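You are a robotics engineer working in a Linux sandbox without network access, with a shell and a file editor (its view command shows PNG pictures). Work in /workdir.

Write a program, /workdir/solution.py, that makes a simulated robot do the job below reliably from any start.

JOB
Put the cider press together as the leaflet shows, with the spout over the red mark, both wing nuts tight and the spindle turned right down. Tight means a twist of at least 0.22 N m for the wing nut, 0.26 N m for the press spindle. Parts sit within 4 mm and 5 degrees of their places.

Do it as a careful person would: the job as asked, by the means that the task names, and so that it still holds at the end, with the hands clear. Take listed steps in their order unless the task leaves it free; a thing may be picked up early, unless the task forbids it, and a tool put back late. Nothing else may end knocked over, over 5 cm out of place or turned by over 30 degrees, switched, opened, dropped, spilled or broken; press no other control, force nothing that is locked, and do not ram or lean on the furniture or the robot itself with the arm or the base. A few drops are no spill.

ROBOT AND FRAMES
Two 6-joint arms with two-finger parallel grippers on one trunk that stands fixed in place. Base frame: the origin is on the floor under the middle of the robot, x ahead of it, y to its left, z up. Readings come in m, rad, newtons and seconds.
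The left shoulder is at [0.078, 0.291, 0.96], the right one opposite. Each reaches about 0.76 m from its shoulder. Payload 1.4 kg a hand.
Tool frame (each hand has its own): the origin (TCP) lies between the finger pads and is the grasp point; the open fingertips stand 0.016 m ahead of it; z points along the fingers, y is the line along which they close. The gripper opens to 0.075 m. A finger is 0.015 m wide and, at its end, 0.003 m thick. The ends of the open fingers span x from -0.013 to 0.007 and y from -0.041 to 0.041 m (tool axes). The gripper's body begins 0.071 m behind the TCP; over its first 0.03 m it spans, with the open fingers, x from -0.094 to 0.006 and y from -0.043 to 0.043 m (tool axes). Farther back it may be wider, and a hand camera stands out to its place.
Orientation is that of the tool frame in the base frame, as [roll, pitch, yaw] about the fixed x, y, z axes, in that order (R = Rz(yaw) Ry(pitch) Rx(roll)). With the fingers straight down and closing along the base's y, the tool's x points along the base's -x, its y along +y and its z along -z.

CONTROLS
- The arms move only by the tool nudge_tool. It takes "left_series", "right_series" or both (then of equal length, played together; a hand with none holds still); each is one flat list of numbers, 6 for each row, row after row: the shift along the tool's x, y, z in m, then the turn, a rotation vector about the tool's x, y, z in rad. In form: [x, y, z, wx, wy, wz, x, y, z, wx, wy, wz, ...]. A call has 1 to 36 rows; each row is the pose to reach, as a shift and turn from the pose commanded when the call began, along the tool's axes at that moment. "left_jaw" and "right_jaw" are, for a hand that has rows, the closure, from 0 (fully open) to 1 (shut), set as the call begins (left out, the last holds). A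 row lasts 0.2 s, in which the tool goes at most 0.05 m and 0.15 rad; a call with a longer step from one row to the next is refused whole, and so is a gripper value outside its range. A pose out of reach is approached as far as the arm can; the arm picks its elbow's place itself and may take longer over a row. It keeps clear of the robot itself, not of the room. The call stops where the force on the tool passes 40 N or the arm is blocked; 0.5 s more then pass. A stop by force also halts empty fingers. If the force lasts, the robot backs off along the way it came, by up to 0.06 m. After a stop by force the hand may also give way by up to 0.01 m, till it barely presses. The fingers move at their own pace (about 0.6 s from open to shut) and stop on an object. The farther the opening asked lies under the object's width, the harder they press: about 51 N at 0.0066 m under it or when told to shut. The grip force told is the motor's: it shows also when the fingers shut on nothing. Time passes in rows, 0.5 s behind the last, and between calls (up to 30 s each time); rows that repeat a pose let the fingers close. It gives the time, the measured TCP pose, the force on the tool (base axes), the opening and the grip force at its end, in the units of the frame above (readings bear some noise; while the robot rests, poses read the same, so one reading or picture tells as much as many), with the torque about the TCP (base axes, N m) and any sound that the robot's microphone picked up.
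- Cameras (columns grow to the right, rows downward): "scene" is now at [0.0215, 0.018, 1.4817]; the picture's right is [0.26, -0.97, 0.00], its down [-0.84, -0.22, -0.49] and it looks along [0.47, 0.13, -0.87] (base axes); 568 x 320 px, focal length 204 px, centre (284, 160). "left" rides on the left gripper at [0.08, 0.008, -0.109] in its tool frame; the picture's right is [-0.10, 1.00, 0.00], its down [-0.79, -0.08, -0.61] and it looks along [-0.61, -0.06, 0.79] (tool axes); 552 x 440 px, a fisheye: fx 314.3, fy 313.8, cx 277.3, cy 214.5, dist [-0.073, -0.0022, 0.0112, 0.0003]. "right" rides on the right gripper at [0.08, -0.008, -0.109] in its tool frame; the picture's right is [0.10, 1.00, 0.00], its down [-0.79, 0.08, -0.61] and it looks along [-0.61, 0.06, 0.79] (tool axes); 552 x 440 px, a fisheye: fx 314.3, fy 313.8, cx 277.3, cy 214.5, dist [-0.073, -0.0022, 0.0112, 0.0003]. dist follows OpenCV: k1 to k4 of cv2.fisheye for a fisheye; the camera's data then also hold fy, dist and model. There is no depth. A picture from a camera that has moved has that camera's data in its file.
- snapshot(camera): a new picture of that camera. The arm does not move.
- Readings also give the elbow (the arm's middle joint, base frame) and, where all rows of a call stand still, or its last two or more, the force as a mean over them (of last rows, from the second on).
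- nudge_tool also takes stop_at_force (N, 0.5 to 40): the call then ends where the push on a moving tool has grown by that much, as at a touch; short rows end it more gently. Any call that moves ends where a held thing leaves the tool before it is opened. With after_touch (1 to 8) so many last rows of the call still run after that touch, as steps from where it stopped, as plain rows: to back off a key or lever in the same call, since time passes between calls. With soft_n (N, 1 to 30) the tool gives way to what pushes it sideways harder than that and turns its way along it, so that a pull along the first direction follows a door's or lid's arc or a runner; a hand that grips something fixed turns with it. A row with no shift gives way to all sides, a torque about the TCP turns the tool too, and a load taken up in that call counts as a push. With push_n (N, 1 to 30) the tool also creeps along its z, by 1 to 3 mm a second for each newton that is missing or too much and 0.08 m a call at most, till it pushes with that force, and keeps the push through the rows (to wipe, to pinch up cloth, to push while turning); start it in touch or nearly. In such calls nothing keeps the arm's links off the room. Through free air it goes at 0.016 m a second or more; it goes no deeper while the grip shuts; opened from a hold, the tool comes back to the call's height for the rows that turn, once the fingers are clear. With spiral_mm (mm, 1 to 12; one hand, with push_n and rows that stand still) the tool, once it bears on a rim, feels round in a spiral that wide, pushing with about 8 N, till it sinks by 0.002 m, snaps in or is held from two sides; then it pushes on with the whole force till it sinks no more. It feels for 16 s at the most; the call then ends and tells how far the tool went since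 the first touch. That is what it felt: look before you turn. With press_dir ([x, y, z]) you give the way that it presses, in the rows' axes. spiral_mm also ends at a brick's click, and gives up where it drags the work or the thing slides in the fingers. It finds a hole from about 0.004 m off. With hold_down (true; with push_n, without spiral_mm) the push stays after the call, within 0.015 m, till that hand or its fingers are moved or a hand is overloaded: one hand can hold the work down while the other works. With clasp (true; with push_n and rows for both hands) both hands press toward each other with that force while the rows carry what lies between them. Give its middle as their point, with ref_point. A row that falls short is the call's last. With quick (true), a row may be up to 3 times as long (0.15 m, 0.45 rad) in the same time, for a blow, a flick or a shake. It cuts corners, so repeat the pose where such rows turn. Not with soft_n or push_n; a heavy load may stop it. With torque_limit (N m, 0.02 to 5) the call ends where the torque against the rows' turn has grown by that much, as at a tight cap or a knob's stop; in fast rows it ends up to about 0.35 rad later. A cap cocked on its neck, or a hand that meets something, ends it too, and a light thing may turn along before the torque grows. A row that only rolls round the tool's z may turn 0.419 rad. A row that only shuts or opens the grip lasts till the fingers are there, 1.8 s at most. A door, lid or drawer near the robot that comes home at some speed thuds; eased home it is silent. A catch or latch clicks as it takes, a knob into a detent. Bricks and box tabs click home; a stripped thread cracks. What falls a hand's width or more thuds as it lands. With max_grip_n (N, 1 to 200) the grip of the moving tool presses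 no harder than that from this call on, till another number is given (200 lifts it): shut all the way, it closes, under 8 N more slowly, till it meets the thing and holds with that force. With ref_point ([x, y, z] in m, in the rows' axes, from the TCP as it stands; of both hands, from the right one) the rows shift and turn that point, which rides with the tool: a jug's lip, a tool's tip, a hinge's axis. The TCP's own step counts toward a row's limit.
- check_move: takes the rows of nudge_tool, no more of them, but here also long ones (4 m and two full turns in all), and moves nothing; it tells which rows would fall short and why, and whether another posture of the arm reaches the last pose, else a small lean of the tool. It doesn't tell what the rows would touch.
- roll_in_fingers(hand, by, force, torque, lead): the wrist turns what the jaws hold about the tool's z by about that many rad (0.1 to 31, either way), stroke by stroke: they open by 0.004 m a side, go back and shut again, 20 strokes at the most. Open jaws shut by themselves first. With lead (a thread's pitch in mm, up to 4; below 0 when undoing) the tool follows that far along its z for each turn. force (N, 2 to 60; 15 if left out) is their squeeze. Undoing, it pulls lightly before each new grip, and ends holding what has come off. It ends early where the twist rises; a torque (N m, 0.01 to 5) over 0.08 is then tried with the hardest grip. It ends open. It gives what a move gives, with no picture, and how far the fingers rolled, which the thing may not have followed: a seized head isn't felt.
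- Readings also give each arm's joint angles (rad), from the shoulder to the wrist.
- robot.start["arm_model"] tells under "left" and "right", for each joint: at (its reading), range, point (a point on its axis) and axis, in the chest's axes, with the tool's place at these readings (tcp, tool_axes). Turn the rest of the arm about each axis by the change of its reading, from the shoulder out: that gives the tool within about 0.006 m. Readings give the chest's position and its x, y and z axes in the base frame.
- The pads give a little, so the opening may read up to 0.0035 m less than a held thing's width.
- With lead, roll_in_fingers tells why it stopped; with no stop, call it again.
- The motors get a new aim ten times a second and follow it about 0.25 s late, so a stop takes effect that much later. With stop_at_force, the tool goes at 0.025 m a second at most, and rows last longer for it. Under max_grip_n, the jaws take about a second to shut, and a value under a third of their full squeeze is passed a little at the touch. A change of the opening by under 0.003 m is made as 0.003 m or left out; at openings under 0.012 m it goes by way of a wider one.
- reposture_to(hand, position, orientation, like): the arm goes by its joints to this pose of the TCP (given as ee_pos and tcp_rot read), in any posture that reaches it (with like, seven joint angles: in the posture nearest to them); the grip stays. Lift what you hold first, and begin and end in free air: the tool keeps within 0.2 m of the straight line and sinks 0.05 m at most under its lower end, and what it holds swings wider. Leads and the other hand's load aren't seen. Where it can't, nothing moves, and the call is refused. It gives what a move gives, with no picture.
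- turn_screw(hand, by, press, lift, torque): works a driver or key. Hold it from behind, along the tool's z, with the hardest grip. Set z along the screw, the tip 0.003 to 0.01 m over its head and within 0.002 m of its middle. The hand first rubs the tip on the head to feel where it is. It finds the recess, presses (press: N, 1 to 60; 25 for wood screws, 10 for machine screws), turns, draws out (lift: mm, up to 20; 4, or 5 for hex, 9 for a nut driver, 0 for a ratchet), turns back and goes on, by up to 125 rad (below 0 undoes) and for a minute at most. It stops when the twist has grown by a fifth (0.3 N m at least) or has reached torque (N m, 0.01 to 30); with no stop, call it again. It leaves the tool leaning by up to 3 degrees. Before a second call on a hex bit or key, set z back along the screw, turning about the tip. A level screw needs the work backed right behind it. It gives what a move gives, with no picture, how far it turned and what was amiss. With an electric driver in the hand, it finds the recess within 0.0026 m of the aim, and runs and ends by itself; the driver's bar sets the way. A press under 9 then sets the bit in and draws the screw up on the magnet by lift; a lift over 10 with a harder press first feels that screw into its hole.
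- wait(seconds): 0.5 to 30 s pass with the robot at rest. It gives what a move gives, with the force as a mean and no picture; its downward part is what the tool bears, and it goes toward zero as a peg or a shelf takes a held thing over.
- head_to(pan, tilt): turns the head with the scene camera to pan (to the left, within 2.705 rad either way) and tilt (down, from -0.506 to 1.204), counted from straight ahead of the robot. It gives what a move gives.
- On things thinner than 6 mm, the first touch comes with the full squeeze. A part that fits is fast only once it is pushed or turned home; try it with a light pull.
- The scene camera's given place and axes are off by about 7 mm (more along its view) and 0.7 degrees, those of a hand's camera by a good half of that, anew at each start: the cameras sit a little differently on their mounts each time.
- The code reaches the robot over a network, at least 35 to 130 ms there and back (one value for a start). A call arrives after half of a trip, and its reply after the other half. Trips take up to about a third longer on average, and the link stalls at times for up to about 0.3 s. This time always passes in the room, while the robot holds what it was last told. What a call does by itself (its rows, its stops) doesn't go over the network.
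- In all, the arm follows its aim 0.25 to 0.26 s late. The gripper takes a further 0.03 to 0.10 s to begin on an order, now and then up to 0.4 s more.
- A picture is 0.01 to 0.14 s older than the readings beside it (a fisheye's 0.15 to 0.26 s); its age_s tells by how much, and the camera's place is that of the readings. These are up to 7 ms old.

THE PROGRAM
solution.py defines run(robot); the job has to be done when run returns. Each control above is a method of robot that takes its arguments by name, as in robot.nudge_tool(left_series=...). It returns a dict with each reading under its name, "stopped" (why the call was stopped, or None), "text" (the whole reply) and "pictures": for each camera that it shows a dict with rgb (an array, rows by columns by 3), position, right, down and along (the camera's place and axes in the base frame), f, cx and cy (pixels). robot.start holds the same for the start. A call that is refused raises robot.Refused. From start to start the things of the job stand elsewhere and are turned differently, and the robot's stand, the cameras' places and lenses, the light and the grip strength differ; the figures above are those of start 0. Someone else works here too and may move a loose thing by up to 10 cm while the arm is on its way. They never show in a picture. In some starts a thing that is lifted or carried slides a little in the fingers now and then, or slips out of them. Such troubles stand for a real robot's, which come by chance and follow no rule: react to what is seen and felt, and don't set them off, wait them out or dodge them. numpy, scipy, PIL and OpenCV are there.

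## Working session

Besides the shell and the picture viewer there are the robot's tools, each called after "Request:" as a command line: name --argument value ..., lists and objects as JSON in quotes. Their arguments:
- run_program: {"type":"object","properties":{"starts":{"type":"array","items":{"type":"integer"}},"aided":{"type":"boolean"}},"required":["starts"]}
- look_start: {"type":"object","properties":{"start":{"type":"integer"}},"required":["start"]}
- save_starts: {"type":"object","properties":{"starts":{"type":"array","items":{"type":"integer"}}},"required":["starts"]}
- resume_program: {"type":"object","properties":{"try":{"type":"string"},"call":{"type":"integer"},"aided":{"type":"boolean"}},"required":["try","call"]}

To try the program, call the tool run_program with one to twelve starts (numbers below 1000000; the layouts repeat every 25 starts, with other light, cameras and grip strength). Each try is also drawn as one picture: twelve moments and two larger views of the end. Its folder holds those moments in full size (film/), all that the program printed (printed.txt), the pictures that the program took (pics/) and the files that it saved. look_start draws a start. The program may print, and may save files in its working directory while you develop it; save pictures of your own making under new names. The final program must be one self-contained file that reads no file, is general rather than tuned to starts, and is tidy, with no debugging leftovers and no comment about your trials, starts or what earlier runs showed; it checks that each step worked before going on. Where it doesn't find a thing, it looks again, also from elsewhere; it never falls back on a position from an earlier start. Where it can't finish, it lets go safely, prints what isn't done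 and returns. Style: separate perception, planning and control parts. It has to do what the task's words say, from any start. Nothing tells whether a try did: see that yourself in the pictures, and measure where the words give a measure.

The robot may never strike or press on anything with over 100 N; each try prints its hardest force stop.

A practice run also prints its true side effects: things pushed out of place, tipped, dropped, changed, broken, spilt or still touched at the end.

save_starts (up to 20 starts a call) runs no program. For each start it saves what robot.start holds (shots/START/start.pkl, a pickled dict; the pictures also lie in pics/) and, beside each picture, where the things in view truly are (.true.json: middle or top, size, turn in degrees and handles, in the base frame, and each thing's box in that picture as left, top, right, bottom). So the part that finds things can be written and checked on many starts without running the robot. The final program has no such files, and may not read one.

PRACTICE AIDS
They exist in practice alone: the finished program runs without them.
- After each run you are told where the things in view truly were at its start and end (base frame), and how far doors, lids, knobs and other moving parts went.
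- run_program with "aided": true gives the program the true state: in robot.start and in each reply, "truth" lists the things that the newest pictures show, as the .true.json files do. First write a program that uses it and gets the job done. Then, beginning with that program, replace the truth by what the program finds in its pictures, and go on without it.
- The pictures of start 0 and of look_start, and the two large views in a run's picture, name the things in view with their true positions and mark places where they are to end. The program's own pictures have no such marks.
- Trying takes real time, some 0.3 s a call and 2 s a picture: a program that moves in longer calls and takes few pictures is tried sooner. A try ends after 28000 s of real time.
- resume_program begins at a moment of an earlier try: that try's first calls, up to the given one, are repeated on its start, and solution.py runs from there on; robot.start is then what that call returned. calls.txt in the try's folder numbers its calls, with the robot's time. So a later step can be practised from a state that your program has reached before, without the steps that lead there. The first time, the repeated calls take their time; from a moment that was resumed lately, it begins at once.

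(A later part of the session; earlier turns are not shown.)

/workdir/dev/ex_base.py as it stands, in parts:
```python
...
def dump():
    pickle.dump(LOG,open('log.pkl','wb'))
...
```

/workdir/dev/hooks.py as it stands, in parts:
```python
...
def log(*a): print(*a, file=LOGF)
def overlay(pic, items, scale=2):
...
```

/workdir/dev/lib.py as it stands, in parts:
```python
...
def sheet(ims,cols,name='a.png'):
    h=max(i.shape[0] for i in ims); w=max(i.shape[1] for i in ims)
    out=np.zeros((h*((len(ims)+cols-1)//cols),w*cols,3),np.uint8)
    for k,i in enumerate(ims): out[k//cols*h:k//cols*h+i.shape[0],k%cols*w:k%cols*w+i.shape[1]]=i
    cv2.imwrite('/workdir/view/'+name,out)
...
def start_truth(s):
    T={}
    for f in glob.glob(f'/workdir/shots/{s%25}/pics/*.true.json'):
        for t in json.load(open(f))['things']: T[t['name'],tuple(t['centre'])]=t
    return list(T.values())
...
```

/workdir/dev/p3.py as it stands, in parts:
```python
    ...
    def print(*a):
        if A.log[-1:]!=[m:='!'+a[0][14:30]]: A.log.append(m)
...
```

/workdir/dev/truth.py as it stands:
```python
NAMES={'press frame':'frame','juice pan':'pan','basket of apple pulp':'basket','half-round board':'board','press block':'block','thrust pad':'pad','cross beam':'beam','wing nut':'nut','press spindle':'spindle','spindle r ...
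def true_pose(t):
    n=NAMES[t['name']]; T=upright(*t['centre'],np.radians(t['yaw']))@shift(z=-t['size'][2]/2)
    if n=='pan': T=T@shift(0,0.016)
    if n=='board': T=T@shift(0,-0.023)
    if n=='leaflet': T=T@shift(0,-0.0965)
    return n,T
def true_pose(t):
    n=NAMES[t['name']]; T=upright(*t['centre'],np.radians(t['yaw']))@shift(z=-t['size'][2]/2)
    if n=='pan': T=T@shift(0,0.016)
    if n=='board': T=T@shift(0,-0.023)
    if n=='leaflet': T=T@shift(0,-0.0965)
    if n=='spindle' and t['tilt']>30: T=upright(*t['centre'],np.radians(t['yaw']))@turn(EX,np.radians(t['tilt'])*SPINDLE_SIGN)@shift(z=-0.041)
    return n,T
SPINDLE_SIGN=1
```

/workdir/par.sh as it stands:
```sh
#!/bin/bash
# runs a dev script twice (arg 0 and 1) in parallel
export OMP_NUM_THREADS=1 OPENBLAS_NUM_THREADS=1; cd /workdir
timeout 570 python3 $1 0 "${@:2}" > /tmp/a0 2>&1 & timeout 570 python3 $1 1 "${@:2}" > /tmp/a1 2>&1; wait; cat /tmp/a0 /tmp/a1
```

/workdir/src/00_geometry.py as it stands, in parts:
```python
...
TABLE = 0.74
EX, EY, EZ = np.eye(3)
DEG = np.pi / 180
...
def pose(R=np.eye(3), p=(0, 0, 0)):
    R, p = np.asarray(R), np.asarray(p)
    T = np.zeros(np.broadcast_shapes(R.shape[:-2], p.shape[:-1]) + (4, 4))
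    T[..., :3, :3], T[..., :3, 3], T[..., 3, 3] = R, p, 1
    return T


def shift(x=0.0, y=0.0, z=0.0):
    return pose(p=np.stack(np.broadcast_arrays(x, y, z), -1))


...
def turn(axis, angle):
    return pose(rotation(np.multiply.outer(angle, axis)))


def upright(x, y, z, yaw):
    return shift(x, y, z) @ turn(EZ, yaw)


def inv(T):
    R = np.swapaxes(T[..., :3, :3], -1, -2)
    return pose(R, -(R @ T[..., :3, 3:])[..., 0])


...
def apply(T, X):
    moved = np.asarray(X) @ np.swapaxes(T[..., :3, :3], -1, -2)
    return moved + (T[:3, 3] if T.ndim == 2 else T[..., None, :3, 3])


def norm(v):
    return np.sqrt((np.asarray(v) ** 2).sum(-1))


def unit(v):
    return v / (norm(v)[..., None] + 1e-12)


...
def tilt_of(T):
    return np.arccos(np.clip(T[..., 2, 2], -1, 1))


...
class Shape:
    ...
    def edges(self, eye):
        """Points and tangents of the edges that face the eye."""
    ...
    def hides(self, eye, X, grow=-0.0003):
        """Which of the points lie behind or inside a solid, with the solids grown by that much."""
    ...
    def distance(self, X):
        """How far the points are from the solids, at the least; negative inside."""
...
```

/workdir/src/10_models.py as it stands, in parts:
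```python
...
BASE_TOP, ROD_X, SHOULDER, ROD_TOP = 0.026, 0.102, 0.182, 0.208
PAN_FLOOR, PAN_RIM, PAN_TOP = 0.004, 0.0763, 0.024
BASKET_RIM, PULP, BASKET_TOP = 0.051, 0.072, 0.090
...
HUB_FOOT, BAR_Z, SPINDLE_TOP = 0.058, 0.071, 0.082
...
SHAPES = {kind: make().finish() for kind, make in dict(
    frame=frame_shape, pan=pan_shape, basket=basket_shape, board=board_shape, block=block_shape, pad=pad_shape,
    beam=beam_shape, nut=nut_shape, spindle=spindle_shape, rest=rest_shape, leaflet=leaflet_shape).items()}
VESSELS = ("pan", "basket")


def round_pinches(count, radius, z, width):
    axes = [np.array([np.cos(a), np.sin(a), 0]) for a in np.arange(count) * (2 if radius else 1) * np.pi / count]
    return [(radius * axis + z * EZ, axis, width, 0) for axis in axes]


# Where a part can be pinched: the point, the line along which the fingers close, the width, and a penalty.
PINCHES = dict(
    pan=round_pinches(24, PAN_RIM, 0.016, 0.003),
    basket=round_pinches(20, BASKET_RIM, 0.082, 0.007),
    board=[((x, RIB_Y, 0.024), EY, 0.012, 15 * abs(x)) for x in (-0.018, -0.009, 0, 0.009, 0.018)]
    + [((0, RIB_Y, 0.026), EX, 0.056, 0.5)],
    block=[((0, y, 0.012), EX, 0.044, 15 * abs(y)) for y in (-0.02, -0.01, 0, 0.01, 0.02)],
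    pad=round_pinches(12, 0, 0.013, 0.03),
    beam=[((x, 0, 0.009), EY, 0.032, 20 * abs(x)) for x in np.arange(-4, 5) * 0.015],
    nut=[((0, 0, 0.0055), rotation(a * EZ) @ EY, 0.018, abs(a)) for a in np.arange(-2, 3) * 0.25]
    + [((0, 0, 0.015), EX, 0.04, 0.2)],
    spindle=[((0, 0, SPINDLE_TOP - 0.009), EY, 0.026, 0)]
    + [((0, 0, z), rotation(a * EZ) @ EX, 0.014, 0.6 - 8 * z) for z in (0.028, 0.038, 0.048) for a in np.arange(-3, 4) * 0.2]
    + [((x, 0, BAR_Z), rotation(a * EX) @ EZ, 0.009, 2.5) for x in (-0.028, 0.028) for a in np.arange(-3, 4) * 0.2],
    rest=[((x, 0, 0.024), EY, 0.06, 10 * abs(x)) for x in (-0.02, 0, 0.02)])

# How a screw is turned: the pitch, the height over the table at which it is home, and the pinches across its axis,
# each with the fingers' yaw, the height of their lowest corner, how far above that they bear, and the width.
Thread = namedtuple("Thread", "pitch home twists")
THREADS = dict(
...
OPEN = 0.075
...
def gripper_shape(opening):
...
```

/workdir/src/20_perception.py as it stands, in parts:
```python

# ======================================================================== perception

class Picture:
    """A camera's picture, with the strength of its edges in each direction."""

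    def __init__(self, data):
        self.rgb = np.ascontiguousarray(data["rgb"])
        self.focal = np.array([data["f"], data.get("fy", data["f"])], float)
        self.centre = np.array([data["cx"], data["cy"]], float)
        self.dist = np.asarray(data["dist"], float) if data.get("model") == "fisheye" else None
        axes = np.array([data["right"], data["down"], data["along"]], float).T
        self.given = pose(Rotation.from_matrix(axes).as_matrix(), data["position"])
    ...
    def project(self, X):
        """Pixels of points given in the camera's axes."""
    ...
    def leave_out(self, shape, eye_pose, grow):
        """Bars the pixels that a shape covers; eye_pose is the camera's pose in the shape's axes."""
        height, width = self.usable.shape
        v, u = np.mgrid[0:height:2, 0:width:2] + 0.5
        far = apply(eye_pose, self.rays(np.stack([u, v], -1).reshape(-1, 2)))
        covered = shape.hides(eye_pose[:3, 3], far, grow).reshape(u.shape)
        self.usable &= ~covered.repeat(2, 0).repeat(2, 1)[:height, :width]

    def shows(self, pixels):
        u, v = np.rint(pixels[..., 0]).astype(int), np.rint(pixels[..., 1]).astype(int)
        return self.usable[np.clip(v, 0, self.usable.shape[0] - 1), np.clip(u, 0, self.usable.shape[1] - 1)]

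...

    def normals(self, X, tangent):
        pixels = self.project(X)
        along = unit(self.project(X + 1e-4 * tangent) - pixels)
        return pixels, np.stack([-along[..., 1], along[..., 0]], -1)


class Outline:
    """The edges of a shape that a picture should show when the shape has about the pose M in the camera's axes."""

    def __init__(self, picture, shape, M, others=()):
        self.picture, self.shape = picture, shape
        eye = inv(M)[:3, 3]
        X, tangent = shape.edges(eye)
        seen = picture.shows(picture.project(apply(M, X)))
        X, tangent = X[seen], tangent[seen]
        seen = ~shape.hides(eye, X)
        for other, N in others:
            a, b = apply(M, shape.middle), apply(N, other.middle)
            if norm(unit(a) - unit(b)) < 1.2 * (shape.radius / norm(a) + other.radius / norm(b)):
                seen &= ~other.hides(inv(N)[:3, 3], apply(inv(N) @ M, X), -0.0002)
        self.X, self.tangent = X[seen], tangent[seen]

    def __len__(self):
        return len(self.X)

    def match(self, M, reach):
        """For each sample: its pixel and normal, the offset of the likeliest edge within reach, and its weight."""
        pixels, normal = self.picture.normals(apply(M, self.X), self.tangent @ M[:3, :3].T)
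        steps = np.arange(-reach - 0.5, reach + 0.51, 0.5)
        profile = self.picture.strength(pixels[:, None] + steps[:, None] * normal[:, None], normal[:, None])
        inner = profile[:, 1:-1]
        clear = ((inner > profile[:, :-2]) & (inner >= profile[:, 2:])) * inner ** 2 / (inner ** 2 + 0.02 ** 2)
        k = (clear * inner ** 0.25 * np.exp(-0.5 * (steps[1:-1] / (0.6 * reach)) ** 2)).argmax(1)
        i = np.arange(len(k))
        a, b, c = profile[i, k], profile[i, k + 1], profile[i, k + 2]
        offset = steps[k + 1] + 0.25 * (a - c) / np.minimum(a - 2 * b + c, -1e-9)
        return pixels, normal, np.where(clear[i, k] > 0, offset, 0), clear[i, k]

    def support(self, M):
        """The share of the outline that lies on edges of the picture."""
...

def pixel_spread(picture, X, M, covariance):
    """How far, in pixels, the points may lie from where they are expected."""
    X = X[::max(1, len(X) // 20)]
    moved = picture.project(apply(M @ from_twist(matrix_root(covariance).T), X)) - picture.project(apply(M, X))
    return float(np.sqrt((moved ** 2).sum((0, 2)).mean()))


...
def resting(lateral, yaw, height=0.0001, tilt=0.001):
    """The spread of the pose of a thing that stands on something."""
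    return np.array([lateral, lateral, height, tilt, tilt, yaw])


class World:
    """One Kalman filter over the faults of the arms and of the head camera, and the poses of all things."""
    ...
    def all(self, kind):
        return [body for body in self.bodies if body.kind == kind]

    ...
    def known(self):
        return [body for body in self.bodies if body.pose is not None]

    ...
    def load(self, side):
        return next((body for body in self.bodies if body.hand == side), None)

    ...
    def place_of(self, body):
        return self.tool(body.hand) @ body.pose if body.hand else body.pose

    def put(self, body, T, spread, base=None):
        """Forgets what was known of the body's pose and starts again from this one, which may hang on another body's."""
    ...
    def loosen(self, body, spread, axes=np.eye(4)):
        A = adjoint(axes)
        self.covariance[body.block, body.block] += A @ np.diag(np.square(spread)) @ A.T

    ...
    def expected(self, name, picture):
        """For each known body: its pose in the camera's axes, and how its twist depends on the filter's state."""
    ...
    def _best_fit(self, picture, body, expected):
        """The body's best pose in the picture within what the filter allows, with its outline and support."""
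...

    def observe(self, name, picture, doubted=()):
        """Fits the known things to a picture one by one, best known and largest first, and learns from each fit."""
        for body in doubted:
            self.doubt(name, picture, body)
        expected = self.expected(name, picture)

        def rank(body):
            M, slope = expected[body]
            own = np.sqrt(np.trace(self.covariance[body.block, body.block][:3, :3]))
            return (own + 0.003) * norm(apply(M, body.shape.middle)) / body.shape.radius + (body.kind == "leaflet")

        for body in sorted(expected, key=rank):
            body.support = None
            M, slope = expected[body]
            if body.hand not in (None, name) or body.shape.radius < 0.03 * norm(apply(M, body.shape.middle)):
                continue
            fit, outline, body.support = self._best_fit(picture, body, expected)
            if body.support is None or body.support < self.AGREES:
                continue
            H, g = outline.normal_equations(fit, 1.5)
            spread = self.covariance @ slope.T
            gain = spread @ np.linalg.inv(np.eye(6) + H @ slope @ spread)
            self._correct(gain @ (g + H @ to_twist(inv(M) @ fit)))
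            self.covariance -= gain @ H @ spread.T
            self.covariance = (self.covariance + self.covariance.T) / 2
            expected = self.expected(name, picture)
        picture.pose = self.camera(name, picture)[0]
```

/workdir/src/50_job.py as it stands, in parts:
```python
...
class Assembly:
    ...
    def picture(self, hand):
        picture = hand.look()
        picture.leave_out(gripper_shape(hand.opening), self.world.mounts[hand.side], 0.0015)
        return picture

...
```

```bash
cd /workdir && cat > dev/d1.py <<'E'
exec(open('/workdir/dev/lib.py').read())
import collections
def cal(s):
    r=glob.glob(f'/workdir/runs/00[78]_start{s}')[0]; L=pickle.load(open(r+'/log.pkl','rb'))
    truth,out,mounts,nominal=pickle.load(open(f'/workdir/cache/cal{s}.pkl','rb')); pics=[]
    for i,c,P,sup in out:
        p=Picture(L[i][1]); p.pose=P; p.name=c; p.sup=sup
        if c!='scene': p.leave_out(gripper_shape(OPEN),mounts[c],0.0015)
        pics.append(p)
    return truth,pics
STARTS=[0,2,4,26,28,30,31,32,33,38,39,41,44,45,49]
if __name__=='__main__' and 'd1' in sys.argv[0]:
  ST=collections.defaultdict(list)
  core=dict(frame=[(x,y,0.026) for x in (-.07,-.03,.03,.07) for y in (-.04,0,.04)],mark=[(x,-0.08,0.026) for x in (-.008,0,.008)],pan=[(x,y,0.004) for x in (-.02,0,.02) for y in (-.02,0,.02)],
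   basket=[(x,y,0.075) for x in (-.02,0,.02) for y in (-.02,0,.02)],board=[(x,y,0.012) for x in (-.02,0,.02) for y in (.01,.02,.03)],block=[(x,y,0.015) for x in (-.012,0,.012) for y in (-.025,0,.025)],
   pad=[(x,y,0.012) for x in (-.006,0,.006) for y in (-.006,0,.006)],beam=[(x,0,0.012) for x in (-.08,-.06,-.04,.04,.06,.08)],nut=[(x,0,z) for x,z in ((-.015,.014),(.015,.014),(-.007,.006),(.007,.006),(0,.004))],
   spindle=[(x,y,0.07) for x in (-.004,.004) for y in (-.004,.004)],rest=[(x,y,0.03) for x in (-.03,0.03) for y in (-.015,.015)],leaflet=[(x,0.154*t,0.265*t) for x in np.linspace(-.2,.2,9) for t in (.1,.3,.5,.7)])
  for s in STARTS:
    truth,pics=cal(s)
    for p in pics:
        X=np.stack(np.broadcast_arrays(*np.mgrid[0.25:0.65:0.01,-0.3:0.55:0.01],TABLE),-1).reshape(-1,3)
        px=p.project(apply(inv(p.pose),X)); px=px[p.shows(px)]
        col=lambda px: np.log(p.rgb[np.rint(px[:,1]).astype(int),np.rint(px[:,0]).astype(int)]+4.0)
        c=col(px); f=lambda c: np.stack([c[...,0]-c[...,2],c[...,0]-c[...,1],c.mean(-1)],-1)
        tab=np.median(f(c),0); ST['table',p.name=='scene'].append(tab)
        for j,(k,T) in enumerate(truth):
            if (p.sup[j] or 0)<0.5: continue
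            for kk in [k]+['mark']*(k=='frame'):
                px=p.project(apply(inv(p.pose)@T,core[kk])); ok=p.shows(px)
                if ok.mean()>0.8: ST[kk,p.name=='scene'].append(np.median(f(col(px[ok])),0)-tab)
  for k,v in sorted(ST.items()): v=np.array(v); print(k,len(v),*[np.percentile(v[:,i],[1,10,50,90,99]).round(2) for i in range(3)])
E
python3 dev/d1.py
```

```text
('basket', False) 61 [0.66 0.74 0.86 0.92 0.96] [0.16 0.2  0.23 0.25 0.28] [-0.09  0.09  0.17  0.27  0.35]
('basket', True) 15 [0.83 0.86 0.93 0.96 0.97] [0.23 0.23 0.25 0.26 0.26] [0.02 0.08 0.16 0.21 0.23]
('beam', False) 66 [0.41 0.6  0.82 1.25 1.29] [0.4  0.57 0.75 1.12 1.15] [-0.68 -0.51 -0.27 -0.    0.11]
('beam', True) 15 [0.44 0.72 0.8  1.09 1.13] [0.41 0.68 0.76 0.96 1.01] [-0.47 -0.38 -0.19 -0.11  0.12]
('block', False) 75 [0.26 0.38 0.63 0.8  0.88] [0.15 0.21 0.31 0.37 0.41] [-0.72 -0.51 -0.29 -0.01  0.07]
('block', True) 15 [0.39 0.43 0.6  0.66 0.72] [0.21 0.24 0.31 0.33 0.35] [-0.53 -0.38 -0.28 -0.19 -0.06]
('board', False) 134 [0.35 0.45 0.77 0.94 1.08] [0.16 0.2  0.29 0.36 0.41] [-0.86 -0.65 -0.26  0.03  0.21]
('board', True) 29 [0.44 0.64 0.7  0.8  0.91] [0.2  0.25 0.29 0.33 0.35] [-0.47 -0.33 -0.11  0.04  0.17]
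('frame', False) 72 [0.43 0.52 0.62 0.72 0.76] [0.23 0.26 0.3  0.34 0.36] [-0.29 -0.12 -0.05  0.04  0.16]
('frame', True) 15 [0.4  0.41 0.49 0.57 0.58] [0.21 0.22 0.26 0.29 0.3 ] [0.01 0.02 0.06 0.08 0.1 ]
('leaflet', False) 3 [0.12 0.12 0.13 0.13 0.13] [0.05 0.05 0.05 0.06 0.06] [0.38 0.38 0.4  0.46 0.47]
('leaflet', True) 15 [0.11 0.13 0.14 0.14 0.15] [0.05 0.06 0.06 0.07 0.07] [0.26 0.33 0.39 0.45 0.45]
('mark', False) 81 [0.59 0.81 1.06 1.32 1.42] [0.53 0.73 0.96 1.18 1.25] [-0.35 -0.19 -0.05  0.1   0.25]
('mark', True) 15 [0.79 0.86 0.93 1.01 1.09] [0.75 0.79 0.85 0.94 1.  ] [-0.02 -0.    0.08  0.16  0.17]
('nut', False) 96 [-0.02  0.01  0.04  0.16  0.24] [-0.02  0.    0.02  0.08  0.14] [-0.94 -0.63 -0.24  0.2   0.43]
('nut', True) 5 [-0.01 -0.    0.02  0.03  0.04] [0.01 0.01 0.02 0.02 0.02] [-0.57 -0.34  0.07  0.44  0.53]
('pad', False) 69 [-0.1  -0.07  0.    0.14  0.32] [-0.03 -0.02  0.03  0.1   0.2 ] [-1.55 -1.23 -0.85 -0.22 -0.1 ]
('pan', False) 45 [-0.    0.03  0.13  0.16  0.18] [-0.    0.02  0.06  0.08  0.11] [0.13 0.2  0.43 0.74 0.84]
('pan', True) 15 [0.05 0.07 0.11 0.14 0.15] [0.03 0.03 0.06 0.07 0.08] [0.24 0.3  0.41 0.51 0.57]
('rest', False) 85 [0.18 0.28 0.51 0.67 0.74] [0.   0.03 0.17 0.26 0.29] [0.22 0.36 0.46 0.56 0.63]
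('rest', True) 15 [0.43 0.48 0.61 0.68 0.69] [0.12 0.13 0.22 0.26 0.27] [0.37 0.4  0.48 0.51 0.52]
('spindle', False) 50 [0.47 0.86 1.02 1.12 1.32] [0.35 0.78 0.91 0.99 1.15] [-1.02 -0.79 -0.54 -0.37 -0.11]
('spindle', True) 13 [0.81 0.83 0.93 1.   1.01] [0.72 0.77 0.85 0.91 0.91] [-0.53 -0.51 -0.41 -0.25 -0.18]
('table', False) 120 [-0.19 -0.09 -0.03  0.04  0.07] [-0.13 -0.06 -0.03  0.01  0.04] [4.5  4.65 4.84 5.05 5.12]
('table', True) 15 [-0.18 -0.14 -0.05 -0.01  0.03] [-0.11 -0.07 -0.04 -0.01  0.  ] [4.64 4.67 4.79 4.92 4.97]
```

```bash
cd /workdir && python3 - <<'E'
import re
p='src/10_models.py'; s=open(p).read()
s=s.replace('''VESSELS = ("pan", "basket")
''','''VESSELS = ("pan", "basket")

# The colours that a part shows at some of its points.
PAINT = dict(
    frame=[("red", [(x, -0.08, BASE_TOP) for x in (-0.008, 0, 0.008)]),
           ("wood", [(x, y, BASE_TOP) for x in (-0.1, 0.1) for y in (-0.06, -0.04, 0.04, 0.06)])],
    pan=[("grey", [(x, y, PAN_FLOOR) for x in (-0.03, 0.03) for y in (-0.03, 0.03)])],
    basket=[("wood", [(x, y, PULP) for x in (-0.02, 0.02) for y in (-0.02, 0.02)])],
    board=[("wood", [(x, y, 0.01) for x in (-0.02, 0, 0.02) for y in (0.01, 0.03)])],
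    block=[("wood", [(x, y, 0.011) for x in (-0.012, 0.012) for y in (-0.025, 0, 0.025)])],
    pad=[("grey", [(x, y, 0.011) for x in (-0.006, 0.006) for y in (-0.006, 0.006)])],
    beam=[("red", [(x, 0, 0.009) for x in (-0.08, -0.06, -0.04, 0.04, 0.06, 0.08)])],
    nut=[("grey", [(-0.015, 0, 0.014), (-0.007, 0, 0.006), (0, 0, 0.005), (0.007, 0, 0.006), (0.015, 0, 0.014)])],
    spindle=[("red", [(x, y, BAR_Z) for x in (-0.004, 0.004) for y in (-0.004, 0.004)])],
    rest=[("wood", [(x, y, 0.025) for x in (-0.03, 0.03) for y in (-0.015, 0.015)])],
    leaflet=[("grey", [(x, 0.154 * t, 0.265 * t) for x in np.linspace(-0.2, 0.2, 9) for t in (0.1, 0.5, 0.9)])])

# How a part may lie on the table, other than upright.
TIPPED = dict(spindle=[turn(EX, 84 * DEG)])


def lies_of(kind):
    """The poses in which a part can lie on the plane z = 0, with its middle over the origin."""
    shape = SHAPES[kind]
    return [shift(*-apply(T, shape.middle)[:2], -min(apply(T, shape.samples[:, 0])[:, 2].min(), 0)) @ T
            for T in [np.eye(4)] + TIPPED.get(kind, [])]
''')
open(p,'w').write(s)
p='src/20_perception.py'; s=open(p).read()
s=s.replace('''    def normals(self, X, tangent):
        pixels = self.project(X)
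        along = unit(self.project(X + 1e-4 * tangent) - pixels)
        return pixels, np.stack([-along[..., 1], along[..., 0]], -1)
''','''    def normals(self, X, tangent):
        pixels = self.project(X)
        along = unit(self.project(X + 1e-4 * tangent) - pixels)
        return pixels, np.stack([-along[..., 1], along[..., 0]], -1)

    def locate(self, X):
        """Pixels of points given in the base frame."""
        return self.project(apply(inv(self.pose), X))

    def tints(self, pixels):
        """The logarithms of red over blue and of red over green."""
        rgb = cv2.remap(self.rgb, pixels.reshape(1, -1, 2).astype(np.float32), None, cv2.INTER_LINEAR) + 4.0
        return np.log(rgb[0, :, :1] / rgb[0, :, :0:-1]).reshape(pixels.shape)

    def painted(self, kind, poses):
        """For each pose, the share of a part's least matching colour that the picture bears out, by the table's grey."""
        table = self.locate(grid(WORKPLACE, 0.02, TABLE))
        grey = np.percentile(self.tints(table[self.shows(table)]), 35, 0) if self.shows(table).sum() > 20 else 0
        shares = []
        for colour, points in PAINT[kind]:
            pixels = self.locate(apply(poses, points))
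            warm, red = np.moveaxis(self.tints(pixels) - grey, -1, 0)
            fits = dict(red=red > 0.4, wood=(warm > 0.22) & (red < 0.5), grey=warm < 0.3)[colour]
            shares.append(np.where(self.shows(pixels), fits, 0.5).mean(1))
        return np.min(shares, 0)

    def edge_maps(self, area, height, cell):
        """How clearly the picture shows an edge on that level, for eight directions and each cell of the area."""
        pixels = self.locate(grid(area, CELL, height))
        dx, dy = np.gradient(pixels.astype(np.float32), axis=(0, 1))
        shown, maps = self.shows(pixels), []
        for angle in np.arange(8, dtype=np.float32) * np.pi / 8:
            along = unit(np.cos(angle) * dx + np.sin(angle) * dy)
            strength = self.strength(pixels, np.stack([-along[..., 1], along[..., 0]], -1))
            clear = np.where(shown, strength ** 2 / (strength ** 2 + 0.025 ** 2), 0.2).astype(np.float32)
            clear = cv2.blur(cv2.dilate(clear, np.ones((cell // 2 * 2 + 1,) * 2)), (2 * cell + 1,) * 2 if cell > 1 else (1, 1))
            maps.append(np.ascontiguousarray(clear[::cell, ::cell]))
        return maps
''')
s=s.replace('''def pixel_spread(''','''def sweep(picture, shape, lie, area, count=150):
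    """Lays the upper edges of a shape over every place and yaw in an area; returns the poses that meet the most edges."""
    cell, above = int(shape.radius / CELL / 35) + 1, apply(inv(lie), 10 * EZ)
    X, tangent = shape.edges(above)
    X, tangent, seen = apply(lie, X), tangent @ lie[:3, :3].T, ~shape.hides(above, X)
    X, tangent = (v[seen & (np.abs(tangent[:, 2]) < 0.5)] for v in (X, tangent))
    spread = np.unique((X / max(shape.radius / 12, 0.002)).round(), axis=0, return_index=True)[1]
    X, heading = X[spread], np.arctan2(tangent[spread, 1], tangent[spread, 0])
    levels, margin = (X[:, 2] / (1.5 * cell * CELL)).round(), int(norm(X[:, :2]).max() / (cell * CELL)) + 2
    area = area + margin * cell * CELL * np.array([[-1], [1]])
    maps = {level: picture.edge_maps(area, TABLE + X[levels == level, 2].mean(), cell) for level in set(levels)}
    rows, columns = np.array(maps[levels[0]][0].shape) - 2 * margin
    best, yaws = np.zeros((2, rows, columns), np.float32)
    for yaw in np.arange(72) * np.pi / 36:
        cells = (apply(turn(EZ, yaw), X)[:, :2] / (cell * CELL)).round().astype(int) + margin
        total = np.zeros_like(best)
        for (i, j), level, direction in zip(cells, levels, ((heading + yaw) * 8 / np.pi).round().astype(int) % 8):
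            total += maps[level][direction][i:i + rows, j:j + columns]
        yaws[total > best], best = yaw, np.maximum(total, best)
    peaks = np.argwhere(best >= cv2.dilate(best, np.ones((7, 7))))
    peaks = peaks[np.argsort(-best[tuple(peaks.T)])[:count]]
    return upright(*(area[0] + (peaks + margin) * cell * CELL).T, TABLE, yaws[tuple(peaks.T)]) @ lie, best[tuple(peaks.T)] / len(X)


def pixel_spread(''')
s=s.replace('''# ======================================================================== perception
''','''# ======================================================================== perception

WORKPLACE = np.array([(0.14, -0.45), (0.9, 0.66)])      # the corners of the area in which things are looked for
CELL = 0.002


def grid(area, step, z):
    x, y = np.mgrid[area[0, 0]:area[1, 0]:step, area[0, 1]:area[1, 1]:step]
    return np.stack([x, y, np.full_like(x, z)], -1)

''')
open(p,'w').write(s)
E
cat > dev/d2.py <<'E'
exec(open('/workdir/dev/d1.py').read())
SYM=dict(frame=2,pan=0,basket=0,board=1,block=2,pad=0,beam=2,nut=2,spindle=1,rest=2,leaflet=1)
for s in STARTS[int(sys.argv[1])::2][:2]:
    truth,pics=cal(s)
    for pi in (0,1,5):
        p=pics[pi]; out=[]; t=time.time()
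        for kind in SHAPES:
            res=[sweep(p,SHAPES[kind],lie,WORKPLACE) for lie in lies_of(kind)]
            P=np.vstack([r[0] for r in res]); sc=np.concatenate([r[1] for r in res]); o=np.argsort(-sc); P,sc=P[o],sc[o]
            ok=p.painted(kind,P)>0.45 if kind!='frame' else sc>0; P,sc=P[ok],sc[ok]
            for j,(k,T) in enumerate(truth):
                if k==kind and p.sup[j]:
                    d=norm(apply(P,SHAPES[k].middle[None])[:,0]-apply(T,SHAPES[k].middle)); hit=np.flatnonzero(d<0.012)
                    out.append(f'{k[:3]} '+(f'#{hit[0]} {sc[hit[0]]:.2f}/{sc[min(1 if hit[0]==0 else 0,len(sc)-1)]:.2f}' if len(hit) else 'MISS'))
        print(s,p.name,'|'.join(out),f'{time.time()-t:.0f}s',flush=True)
E
./par.sh dev/d2.py
```

```text
0 scene fra #0 0.73/0.69|pan #0 0.92/0.84|bas #0 0.89/0.69|boa #1 0.88/0.89|boa #0 0.89/0.88|blo #1 0.84/0.84|bea #0 0.92/0.68|spi #0 0.79/0.79|res #0 0.93/0.80|lea #0 0.94/0.85 15s
0 left fra #0 0.54/0.42|pan #0 0.91/0.82|boa #0 0.87/0.87|boa #1 0.87/0.87|blo #0 0.73/0.66|pad #0 0.91/0.87|bea #0 0.88/0.65|nut #12 0.62/0.74|nut #20 0.59/0.74|spi #0 0.82/0.74|res #0 0.87/0.63|lea MISS 16s
0 right fra #0 0.70/0.45|pan #0 0.91/0.83|bas #1 0.47/0.49|boa #1 0.85/0.88|boa #0 0.88/0.85|blo #0 0.89/0.65|pad #0 0.90/0.72|bea #0 0.87/0.62|nut #12 0.58/0.71|nut #7 0.60/0.71|lea MISS 16s
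4 scene fra #0 0.80/0.66|pan #0 0.86/0.83|bas #0 0.89/0.67|boa #2 0.81/0.93|boa #0 0.93/0.87|blo #1 0.76/0.77|bea #0 0.92/0.64|spi #1 0.79/0.79|res #0 0.97/0.81|lea #0 0.96/0.90 16s
4 left fra #0 0.64/0.46|pan #0 0.79/0.77|bas MISS|boa #1 0.78/0.89|boa #0 0.89/0.78|pad #0 0.91/0.88|bea #0 0.88/0.57|nut #29 0.47/0.69|nut #2 0.63/0.69|spi MISS|res #0 0.98/0.61 14s
4 right fra #0 0.65/0.42|pan #1 0.55/0.55|boa #1 0.74/0.90|boa #0 0.90/0.74|blo #0 0.83/0.66|pad #0 0.89/0.74|bea #0 0.87/0.56|nut #0 0.80/0.67|nut MISS|lea #13 0.47/0.55 15s
2 scene fra #0 0.80/0.61|pan #0 0.82/0.75|bas #0 0.89/0.67|boa #3 0.84/0.90|boa #1 0.86/0.90|blo #0 0.74/0.70|bea #0 0.91/0.68|spi #13 0.63/0.85|res #0 0.98/0.79|lea #0 0.96/0.86 13s
2 left fra #0 0.56/0.44|pan #0 0.59/0.56|boa #0 0.76/0.62|boa #16 0.51/0.76|blo #0 0.85/0.55|pad #0 0.92/0.75|bea #1 0.56/0.63|nut #8 0.54/0.65|nut #6 0.58/0.65|res MISS 15s
2 right fra #0 0.59/0.48|pan #0 0.84/0.78|boa #0 0.78/0.60|boa MISS|blo #0 0.77/0.62|pad #0 0.87/0.74|bea #0 0.50/0.34|nut #0 0.85/0.76|nut #4 0.59/0.85|spi #11 0.45/0.62|res #0 0.76/0.62 15s
26 scene fra #0 0.81/0.63|pan #0 0.79/0.77|bas #0 0.87/0.67|boa #12 0.75/0.87|boa #0 0.87/0.84|blo #0 0.80/0.71|bea #0 0.89/0.74|spi #1 0.77/0.78|res #0 0.98/0.77|lea #0 0.95/0.89 15s
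26 left fra #0 0.63/0.39|pan #0 0.75/0.69|boa #1 0.78/0.84|boa #0 0.84/0.78|blo #0 0.83/0.58|pad #0 0.91/0.81|bea #0 0.62/0.60|nut #15 0.54/0.70|nut MISS|spi MISS|res #0 0.78/0.61|lea #32 0.37/0.54 15s
26 right fra #0 0.66/0.42|pan #0 0.48/0.45|bas #0 0.59/0.45|boa #3 0.74/0.85|boa #0 0.85/0.78|blo #0 0.85/0.69|bea #0 0.85/0.66|nut #43 0.50/0.71|nut #2 0.67/0.71|spi #0 0.70/0.68|res #26 0.47/0.61|lea #21 0.42/0.56 15s
```

```bash
cd /workdir && python3 - <<'E'
p='src/20_perception.py'; s=open(p).read()
assert 'def sweep' in s
s=s.replace('''    def observe(self, name, picture, doubted=()):''','''    def candidates(self, picture, body, area):
        """Poses of a missing body that the picture hints at, of the right colour and clear of the known things."""
        poses, scores = map(np.concatenate, zip(*(sweep(picture, body.shape, lie, area) for lie in lies_of(body.kind))))
        poses = poses[np.argsort(-scores)]
        poses = np.stack([poses, poses @ turn(EZ, np.pi)], 1).reshape(-1, 4, 4) if body.kind == "frame" else poses
        poses = poses[picture.painted(body.kind, poses) > 0.45]
        X = apply(poses, body.shape.bulk).reshape(-1, 3)
        hidden, inside = ~picture.shows(picture.locate(X)), np.zeros(len(X), bool)
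        for other in self.known():
            back = inv(self.place_of(other))
            hidden |= other.shape.hides(apply(back, picture.pose[:3, 3]), apply(back, X))
            inside |= other.shape.distance(apply(back, X)) < -0.008 * (body.kind == "spindle") - 0.002
        hidden, inside = (v.reshape(len(poses), len(body.shape.bulk)).mean(1) for v in (hidden, inside))
        return poses[(hidden < 0.5) & (inside < 0.1)]

    def observe(self, name, picture, doubted=()):''')
open(p,'w').write(s)
E
cat > dev/d3.py <<'E'
"""true vs false support of candidates, all other things known"""
exec(open('/workdir/dev/d1.py').read())
ORDER=('frame','leaflet','pan','basket','beam','rest','board','block','spindle','pad','nut')
rows=[]
for s in STARTS[int(sys.argv[1])::2][:int(sys.argv[2])]:
    truth,pics=cal(s)
    for pi in (1,2,5,6,7):
        p=pics[pi]; p.given=p.pose; out=[]; t=time.time()
        W=World(); W.covariance[W.blocks['scene'],W.blocks['scene']]=np.diag([0.001**2]*3+[0.003**2]*3)
        for kind in ORDER:
            if kind in ORDER[6:]:
                b=W[kind]; P=W.candidates(p,b,WORKPLACE)[:8]; res=[]
                for T in P:
                    W.put(b,T,np.zeros(6)); W.loosen(b,resting(0.0025,0.15,0.0005,0.1 if tilt_of(T)>0.1 else 0.002),inv(T)@pose(p=apply(T,b.shape.middle)))
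                    M,o,sup=W._best_fit(p,b,W.expected('scene',p)); F=p.pose@M
                    d=min(norm(apply(F,b.shape.middle)-apply(U,b.shape.middle))+0.01*abs(tilt_of(F)-tilt_of(U)) for k,U in truth if k==kind)
                    res.append((sup or 0,d<0.006,F)); rows.append((s,pi,kind,sup or 0,d,F,len(o)))
                b.pose=None
                tr=[f'{p.sup[j]:.2f}' for j,(k,U) in enumerate(truth) if k==kind and p.sup[j]]
                out.append(f"{kind[:3]} {'/'.join(tr)}:"+','.join(f'{r[0]:.2f}'[1:]+'*'*int(r[1]) for r in sorted(res,key=lambda r:-r[0])[:3]))
            for b,U in zip(W.all(kind),[U for k,U in truth if k==kind]): W.put(b,U,resting(0.0005,0.005))
        print(s,pi,'|'.join(out),f'{time.time()-t:.0f}s',flush=True)
pickle.dump(rows,open(f'/workdir/cache/rows{sys.argv[1]}.pkl','wb'))
E
./par.sh dev/d3.py 3
```

```text
0 1 boa 0.82/0.76:.83*,.83*,.79*|blo 0.86:.86*,.37,.37|spi 0.66:.67,.51,.43|pad 0.77:.78*,.75,.45|nut 0.48/0.46:.46*,.45*,.43* 13s
0 2 boa 0.77:.78*,.28,.28|blo 0.85:.86*,.50,.50|spi 0.20:.62,.48,.38|pad 0.82:.83*,.81,.35|nut 0.46:.41,.39*,.38 13s
0 5 boa 0.85/0.82:.85*,.82*,.37|blo 0.88:.89*,.39,.38|spi :.40,.36,.35|pad 0.82:.82*,.80,.41|nut 0.50/0.51:.51*,.49*,.39 14s
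0 6 boa 0.75:.75*,.52,.33|blo 0.86:.88*,.41,.41|spi 0.71:.71,.44,.42|pad 0.81:.82*,.82*,.41|nut 0.64:.64*,.40,.36 13s
0 7 boa 0.70/0.75:.76*,.71*,.41|blo 0.88:.88*,.44,.43|spi 0.64:.65,.47,.36|pad 0.77:.78*,.76*,.44|nut 0.63/0.63:.64*,.64*,.41 15s
4 1 boa 0.77/0.83:.83*,.77*,.50|blo :.36,.36,.30|spi 0.59:.30,.27,.27|pad 0.82:.82*,.79,.47|nut 0.65/0.49:.55*,.34,.34 15s
4 2 boa 0.75:.76*,.38,.32|blo 0.86:.87*,.87*,.46|spi 0.61:.64*,.38,.35|pad 0.84:.85*,.80,.31|nut 0.59/0.57:.59*,.58*,.42 14s
4 5 boa 0.69/0.80:.81*,.69*,.41|blo 0.83:.83*,.45,.32|spi :.28,.27,.24|pad 0.78:.78*,.75*,.36|nut 0.62/0.46:.63*,.41,.40* 15s
4 6 boa 0.80:.81*,.80*,.34|blo 0.86:.86*,.42,.31|spi 0.60:.62*,.48,.41|pad 0.81:.82*,.39,.38|nut 0.62/0.64:.64*,.62*,.40 14s
4 7 boa 0.76/0.81:.82*,.76*,.44|blo :.45,.40,.39|spi 0.63:.68*,.50,.35|pad 0.74:.74*,.73*,.58|nut 0.60/0.58:.62*,.49,.37 14s
28 1 boa 0.76/0.85:.76*,.44,.34|blo :.43,.36,.33|spi 0.32:.31,.30,.30|pad 0.81:.82*,.79,.43|nut 0.49/0.54:.56*,.50*,.37 12s
28 2 boa 0.77/0.83:.83*,.77*,.45|blo 0.85:.86,.85*,.43|spi 0.47:.45,.44*,.40|pad :.42,.39,.35|nut 0.48:.41*,.39,.30 13s
28 5 boa 0.63/0.68:.64*,.33,.31|blo 0.74:.75*,.41,.36|spi 0.42:.53*,.52,.32|pad 0.71:.70*,.45,.40|nut 0.50/0.42:.53*,.52*,.27 13s
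28 6 boa 0.80/0.74:.80*,.75*,.40|blo 0.79:.80*,.31,.30|spi 0.29:.42,.36*,.35|pad :.39,.37,.32|nut 0.53:.54*,.37,.32 13s
28 7 boa 0.75/0.66:.75*,.37,.30|blo 0.69:.69*,.31,.31|spi :.37,.29,.29|pad 0.63:.64*,.60*,.34|nut 0.57/0.54:.56*,.53*,.34 13s
2 1 boa 0.69/0.82:.69*,.46,.40|blo 0.84:.85*,.33,.31|spi :.30,.28,.28|pad 0.83:.83*,.81*,.38|nut 0.40/0.45:.46,.45*,.40 11s
2 2 boa 0.72/0.81:.81*,.80,.72*|blo 0.89:.90*,.38,.33|spi 0.59:.60*,.30,.30|pad 0.84:.84*,.81,.40|nut 0.46/0.43:.47*,.46*,.38 13s
2 5 boa 0.75/0.79:.75*,.38,.38|blo 0.74:.76*,.39,.32|spi 0.42:.65,.33,.32|pad 0.74:.75*,.44,.43|nut 0.57/0.48:.57*,.48*,.42 14s
2 6 boa 0.71/0.80:.81*,.81*,.71*|blo :.42,.39,.38|spi 0.43:.46,.37,.33|pad :.37,.35,.32|nut 0.56:.57*,.41,.37 14s
2 7 boa 0.83:.84*,.44,.41|blo 0.76:.78*,.76*,.42|spi :.53,.38,.38|pad 0.63:.66*,.49,.47|nut 0.66/0.68:.68*,.67*,.42 14s
26 1 boa 0.68/0.73:.72*,.68*,.39|blo 0.76:.77*,.76*,.33|spi 0.46:.30,.30,.27|pad 0.74:.72*,.68,.39|nut 0.37/0.37:.44,.35,.33 14s
26 2 boa 0.56:.37,.32,.29|blo 0.85:.85*,.45,.18|spi 0.49:.39,.36,.36|pad 0.75:.76*,.70,.34|nut 0.43:.43*,.39,.39 13s
26 5 boa 0.55/0.85:.85*,.57*,.34|blo 0.82:.83*,.45,.32|spi 0.35:.48,.34,.32|pad :.35,.34,.32|nut 0.34/0.46:.49*,.37,.36 14s
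26 6 boa :.33,.29,.25|blo 0.73:.74*,.43,.41|spi 0.38:.44*,.39,.38|pad 0.70:.71*,.39,.28|nut 0.48:.49*,.38,.36 13s
26 7 boa 0.76/0.74:.77*,.77*,.74*|blo 0.79:.80*,.39,.36|spi :.36,.31,.31|pad 0.79:.30,.28,.27|nut 0.60:.61*,.33,.24 14s
30 1 boa 0.81:.81*,.27,.27|blo 0.82:.81*,.42,.40|spi 0.46:.30,.27,.25|pad 0.75:.75*,.74*,.45|nut 0.51/0.48:.51*,.50*,.48 14s
30 2 boa 0.70/0.77:.77*,.77*,.70*|blo 0.87:.87*,.38,.32|spi 0.50:.54*,.33,.33|pad 0.74:.74*,.74*,.41|nut 0.48/0.55:.49*,.44,.37 13s
30 5 boa 0.77:.35,.33,.33|blo 0.80:.82*,.41,.33|spi 0.39:.47,.40,.39*|pad 0.65:.68*,.43,.35|nut 0.46/0.39:.49*,.44*,.33 14s
30 6 boa 0.72/0.75:.76*,.73*,.72*|blo :.36,.34,.28|spi 0.45:.43*,.40,.37|pad :.35,.32,.31|nut 0.55/0.43:.56*,.43*,.40 13s
30 7 boa 0.70/0.68:.72*,.72*,.71*|blo 0.69:.70*,.45,.33|spi 0.22:.33,.32,.32|pad 0.69:.70*,.41,.30|nut 0.57/0.55:.57*,.56*,.38 13s
```

```bash
cd /workdir && cat > dev/d4.py <<'E'
exec(open('/workdir/dev/d1.py').read())
rows=pickle.load(open('cache/rows0.pkl','rb'))+pickle.load(open('cache/rows1.pkl','rb')); C={}; ims=[]
for kind,n in (('nut',24),('spindle',16)):
  R=sorted([r for r in rows if r[2]==kind and r[4]>0.006],key=lambda r:-r[3])[:n]
  for s,pi,k,sup,d,F,_ in R:
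    if s not in C: C[s]=cal(s)
    p=C[s][1][pi]; M=inv(p.pose)@F; c=p.project(apply(M,SHAPES[k].middle)); im=overlay(p,[(SHAPES[k],M)],3)
    im=cv2.getRectSubPix(im,(220,220),tuple(map(float,c*3))); cv2.putText(im,f'{s},{pi} {sup:.2f} d{d*1e3:.0f} t{tilt_of(F)/DEG:.0f}',(3,14),0,0.5,(0,255,255),1); ims.append(im)
sheet(ims,8)
E
python3 dev/d4.py
```

```text
(no output)
```

View /workdir/view/a.png

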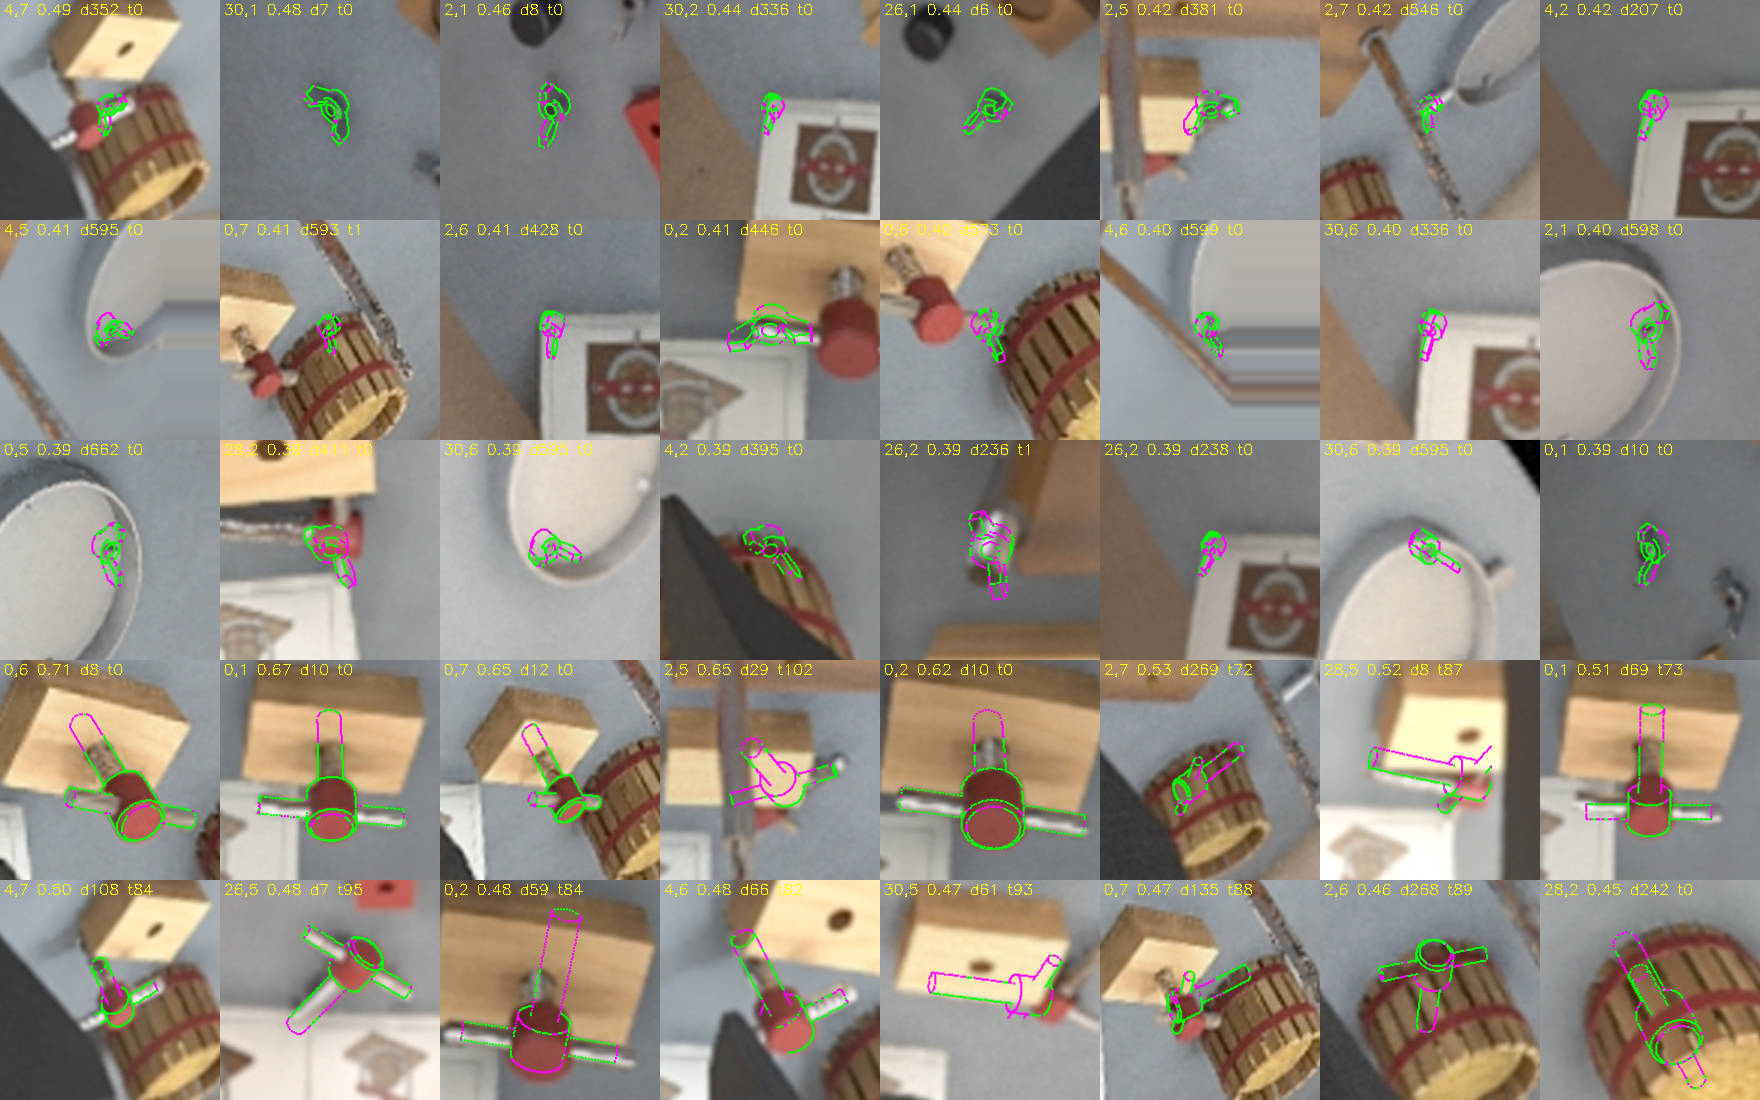

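```bash
cd /workdir
cat > dev/d5.py <<'E'
exec(open('/workdir/dev/d1.py').read())
import collections
ST=collections.defaultdict(list); R=collections.defaultdict(list)
for s in STARTS:
    truth,out,_,_=pickle.load(open(f'/workdir/cache/cal{s}.pkl','rb'))
    for i,c,P,sup in out:
        for j,(k,T) in enumerate(truth):
            d=norm(apply(T,SHAPES[k].middle)-P[:3,3])
            if sup[j] is not None and (d<0.52 or c=='scene'): ST[k,c=='scene'].append(sup[j])
for k,v in sorted(ST.items()): print(k,len(v),np.percentile(v,[2,10,25,50,90]).round(2))
for s in range(25):
    for t in start_truth(s): R[NAMES[t['name']]].append(t['centre'][:2])
for k,v in R.items(): print(k,np.min(v,0).round(2),np.max(v,0).round(2))
E
python3 dev/d5.py
```

```text
('basket', False) 32 [0.5  0.57 0.58 0.59 0.63]
('basket', True) 15 [0.59 0.6  0.61 0.64 0.67]
('beam', False) 64 [0.65 0.75 0.79 0.85 0.92]
('beam', True) 15 [0.69 0.7  0.77 0.79 0.83]
('block', False) 67 [0.7  0.75 0.79 0.84 0.88]
('block', True) 15 [0.67 0.69 0.72 0.74 0.78]
('board', False) 113 [0.58 0.65 0.7  0.75 0.82]
('board', True) 30 [0.5  0.59 0.68 0.7  0.8 ]
('frame', False) 95 [0.56 0.6  0.62 0.66 0.75]
('frame', True) 15 [0.65 0.68 0.69 0.7  0.74]
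('leaflet', False) 24 [0.57 0.63 0.68 0.72 0.82]
('leaflet', True) 15 [0.82 0.83 0.84 0.86 0.89]
('nut', False) 109 [0.39 0.46 0.51 0.57 0.66]
('nut', True) 5 [0.54 0.56 0.6  0.62 0.66]
('pad', False) 54 [0.62 0.64 0.67 0.72 0.8 ]
('pan', False) 38 [0.37 0.49 0.54 0.58 0.64]
('pan', True) 15 [0.51 0.53 0.55 0.58 0.61]
('rest', False) 42 [0.63 0.75 0.78 0.85 0.91]
('rest', True) 15 [0.76 0.78 0.81 0.82 0.86]
('spindle', False) 39 [0.27 0.42 0.47 0.53 0.64]
('spindle', True) 15 [0.4  0.51 0.55 0.59 0.68]
frame [0.29 0.03] [0.49 0.25]
pan [0.28 0.33] [0.5  0.59]
basket [0.5  0.21] [0.73 0.48]
board [ 0.19 -0.42] [0.64 0.24]
block [ 0.21 -0.39] [0.64 0.03]
pad [ 0.22 -0.35] [0.61 0.05]
beam [ 0.21 -0.16] [0.73 0.16]
nut [ 0.19 -0.36] [0.67 0.06]
spindle [ 0.44 -0.13] [0.7  0.28]
rest [ 0.51 -0.04] [0.68 0.18]
leaflet [ 0.68 -0.12] [ 0.7  -0.07]
```

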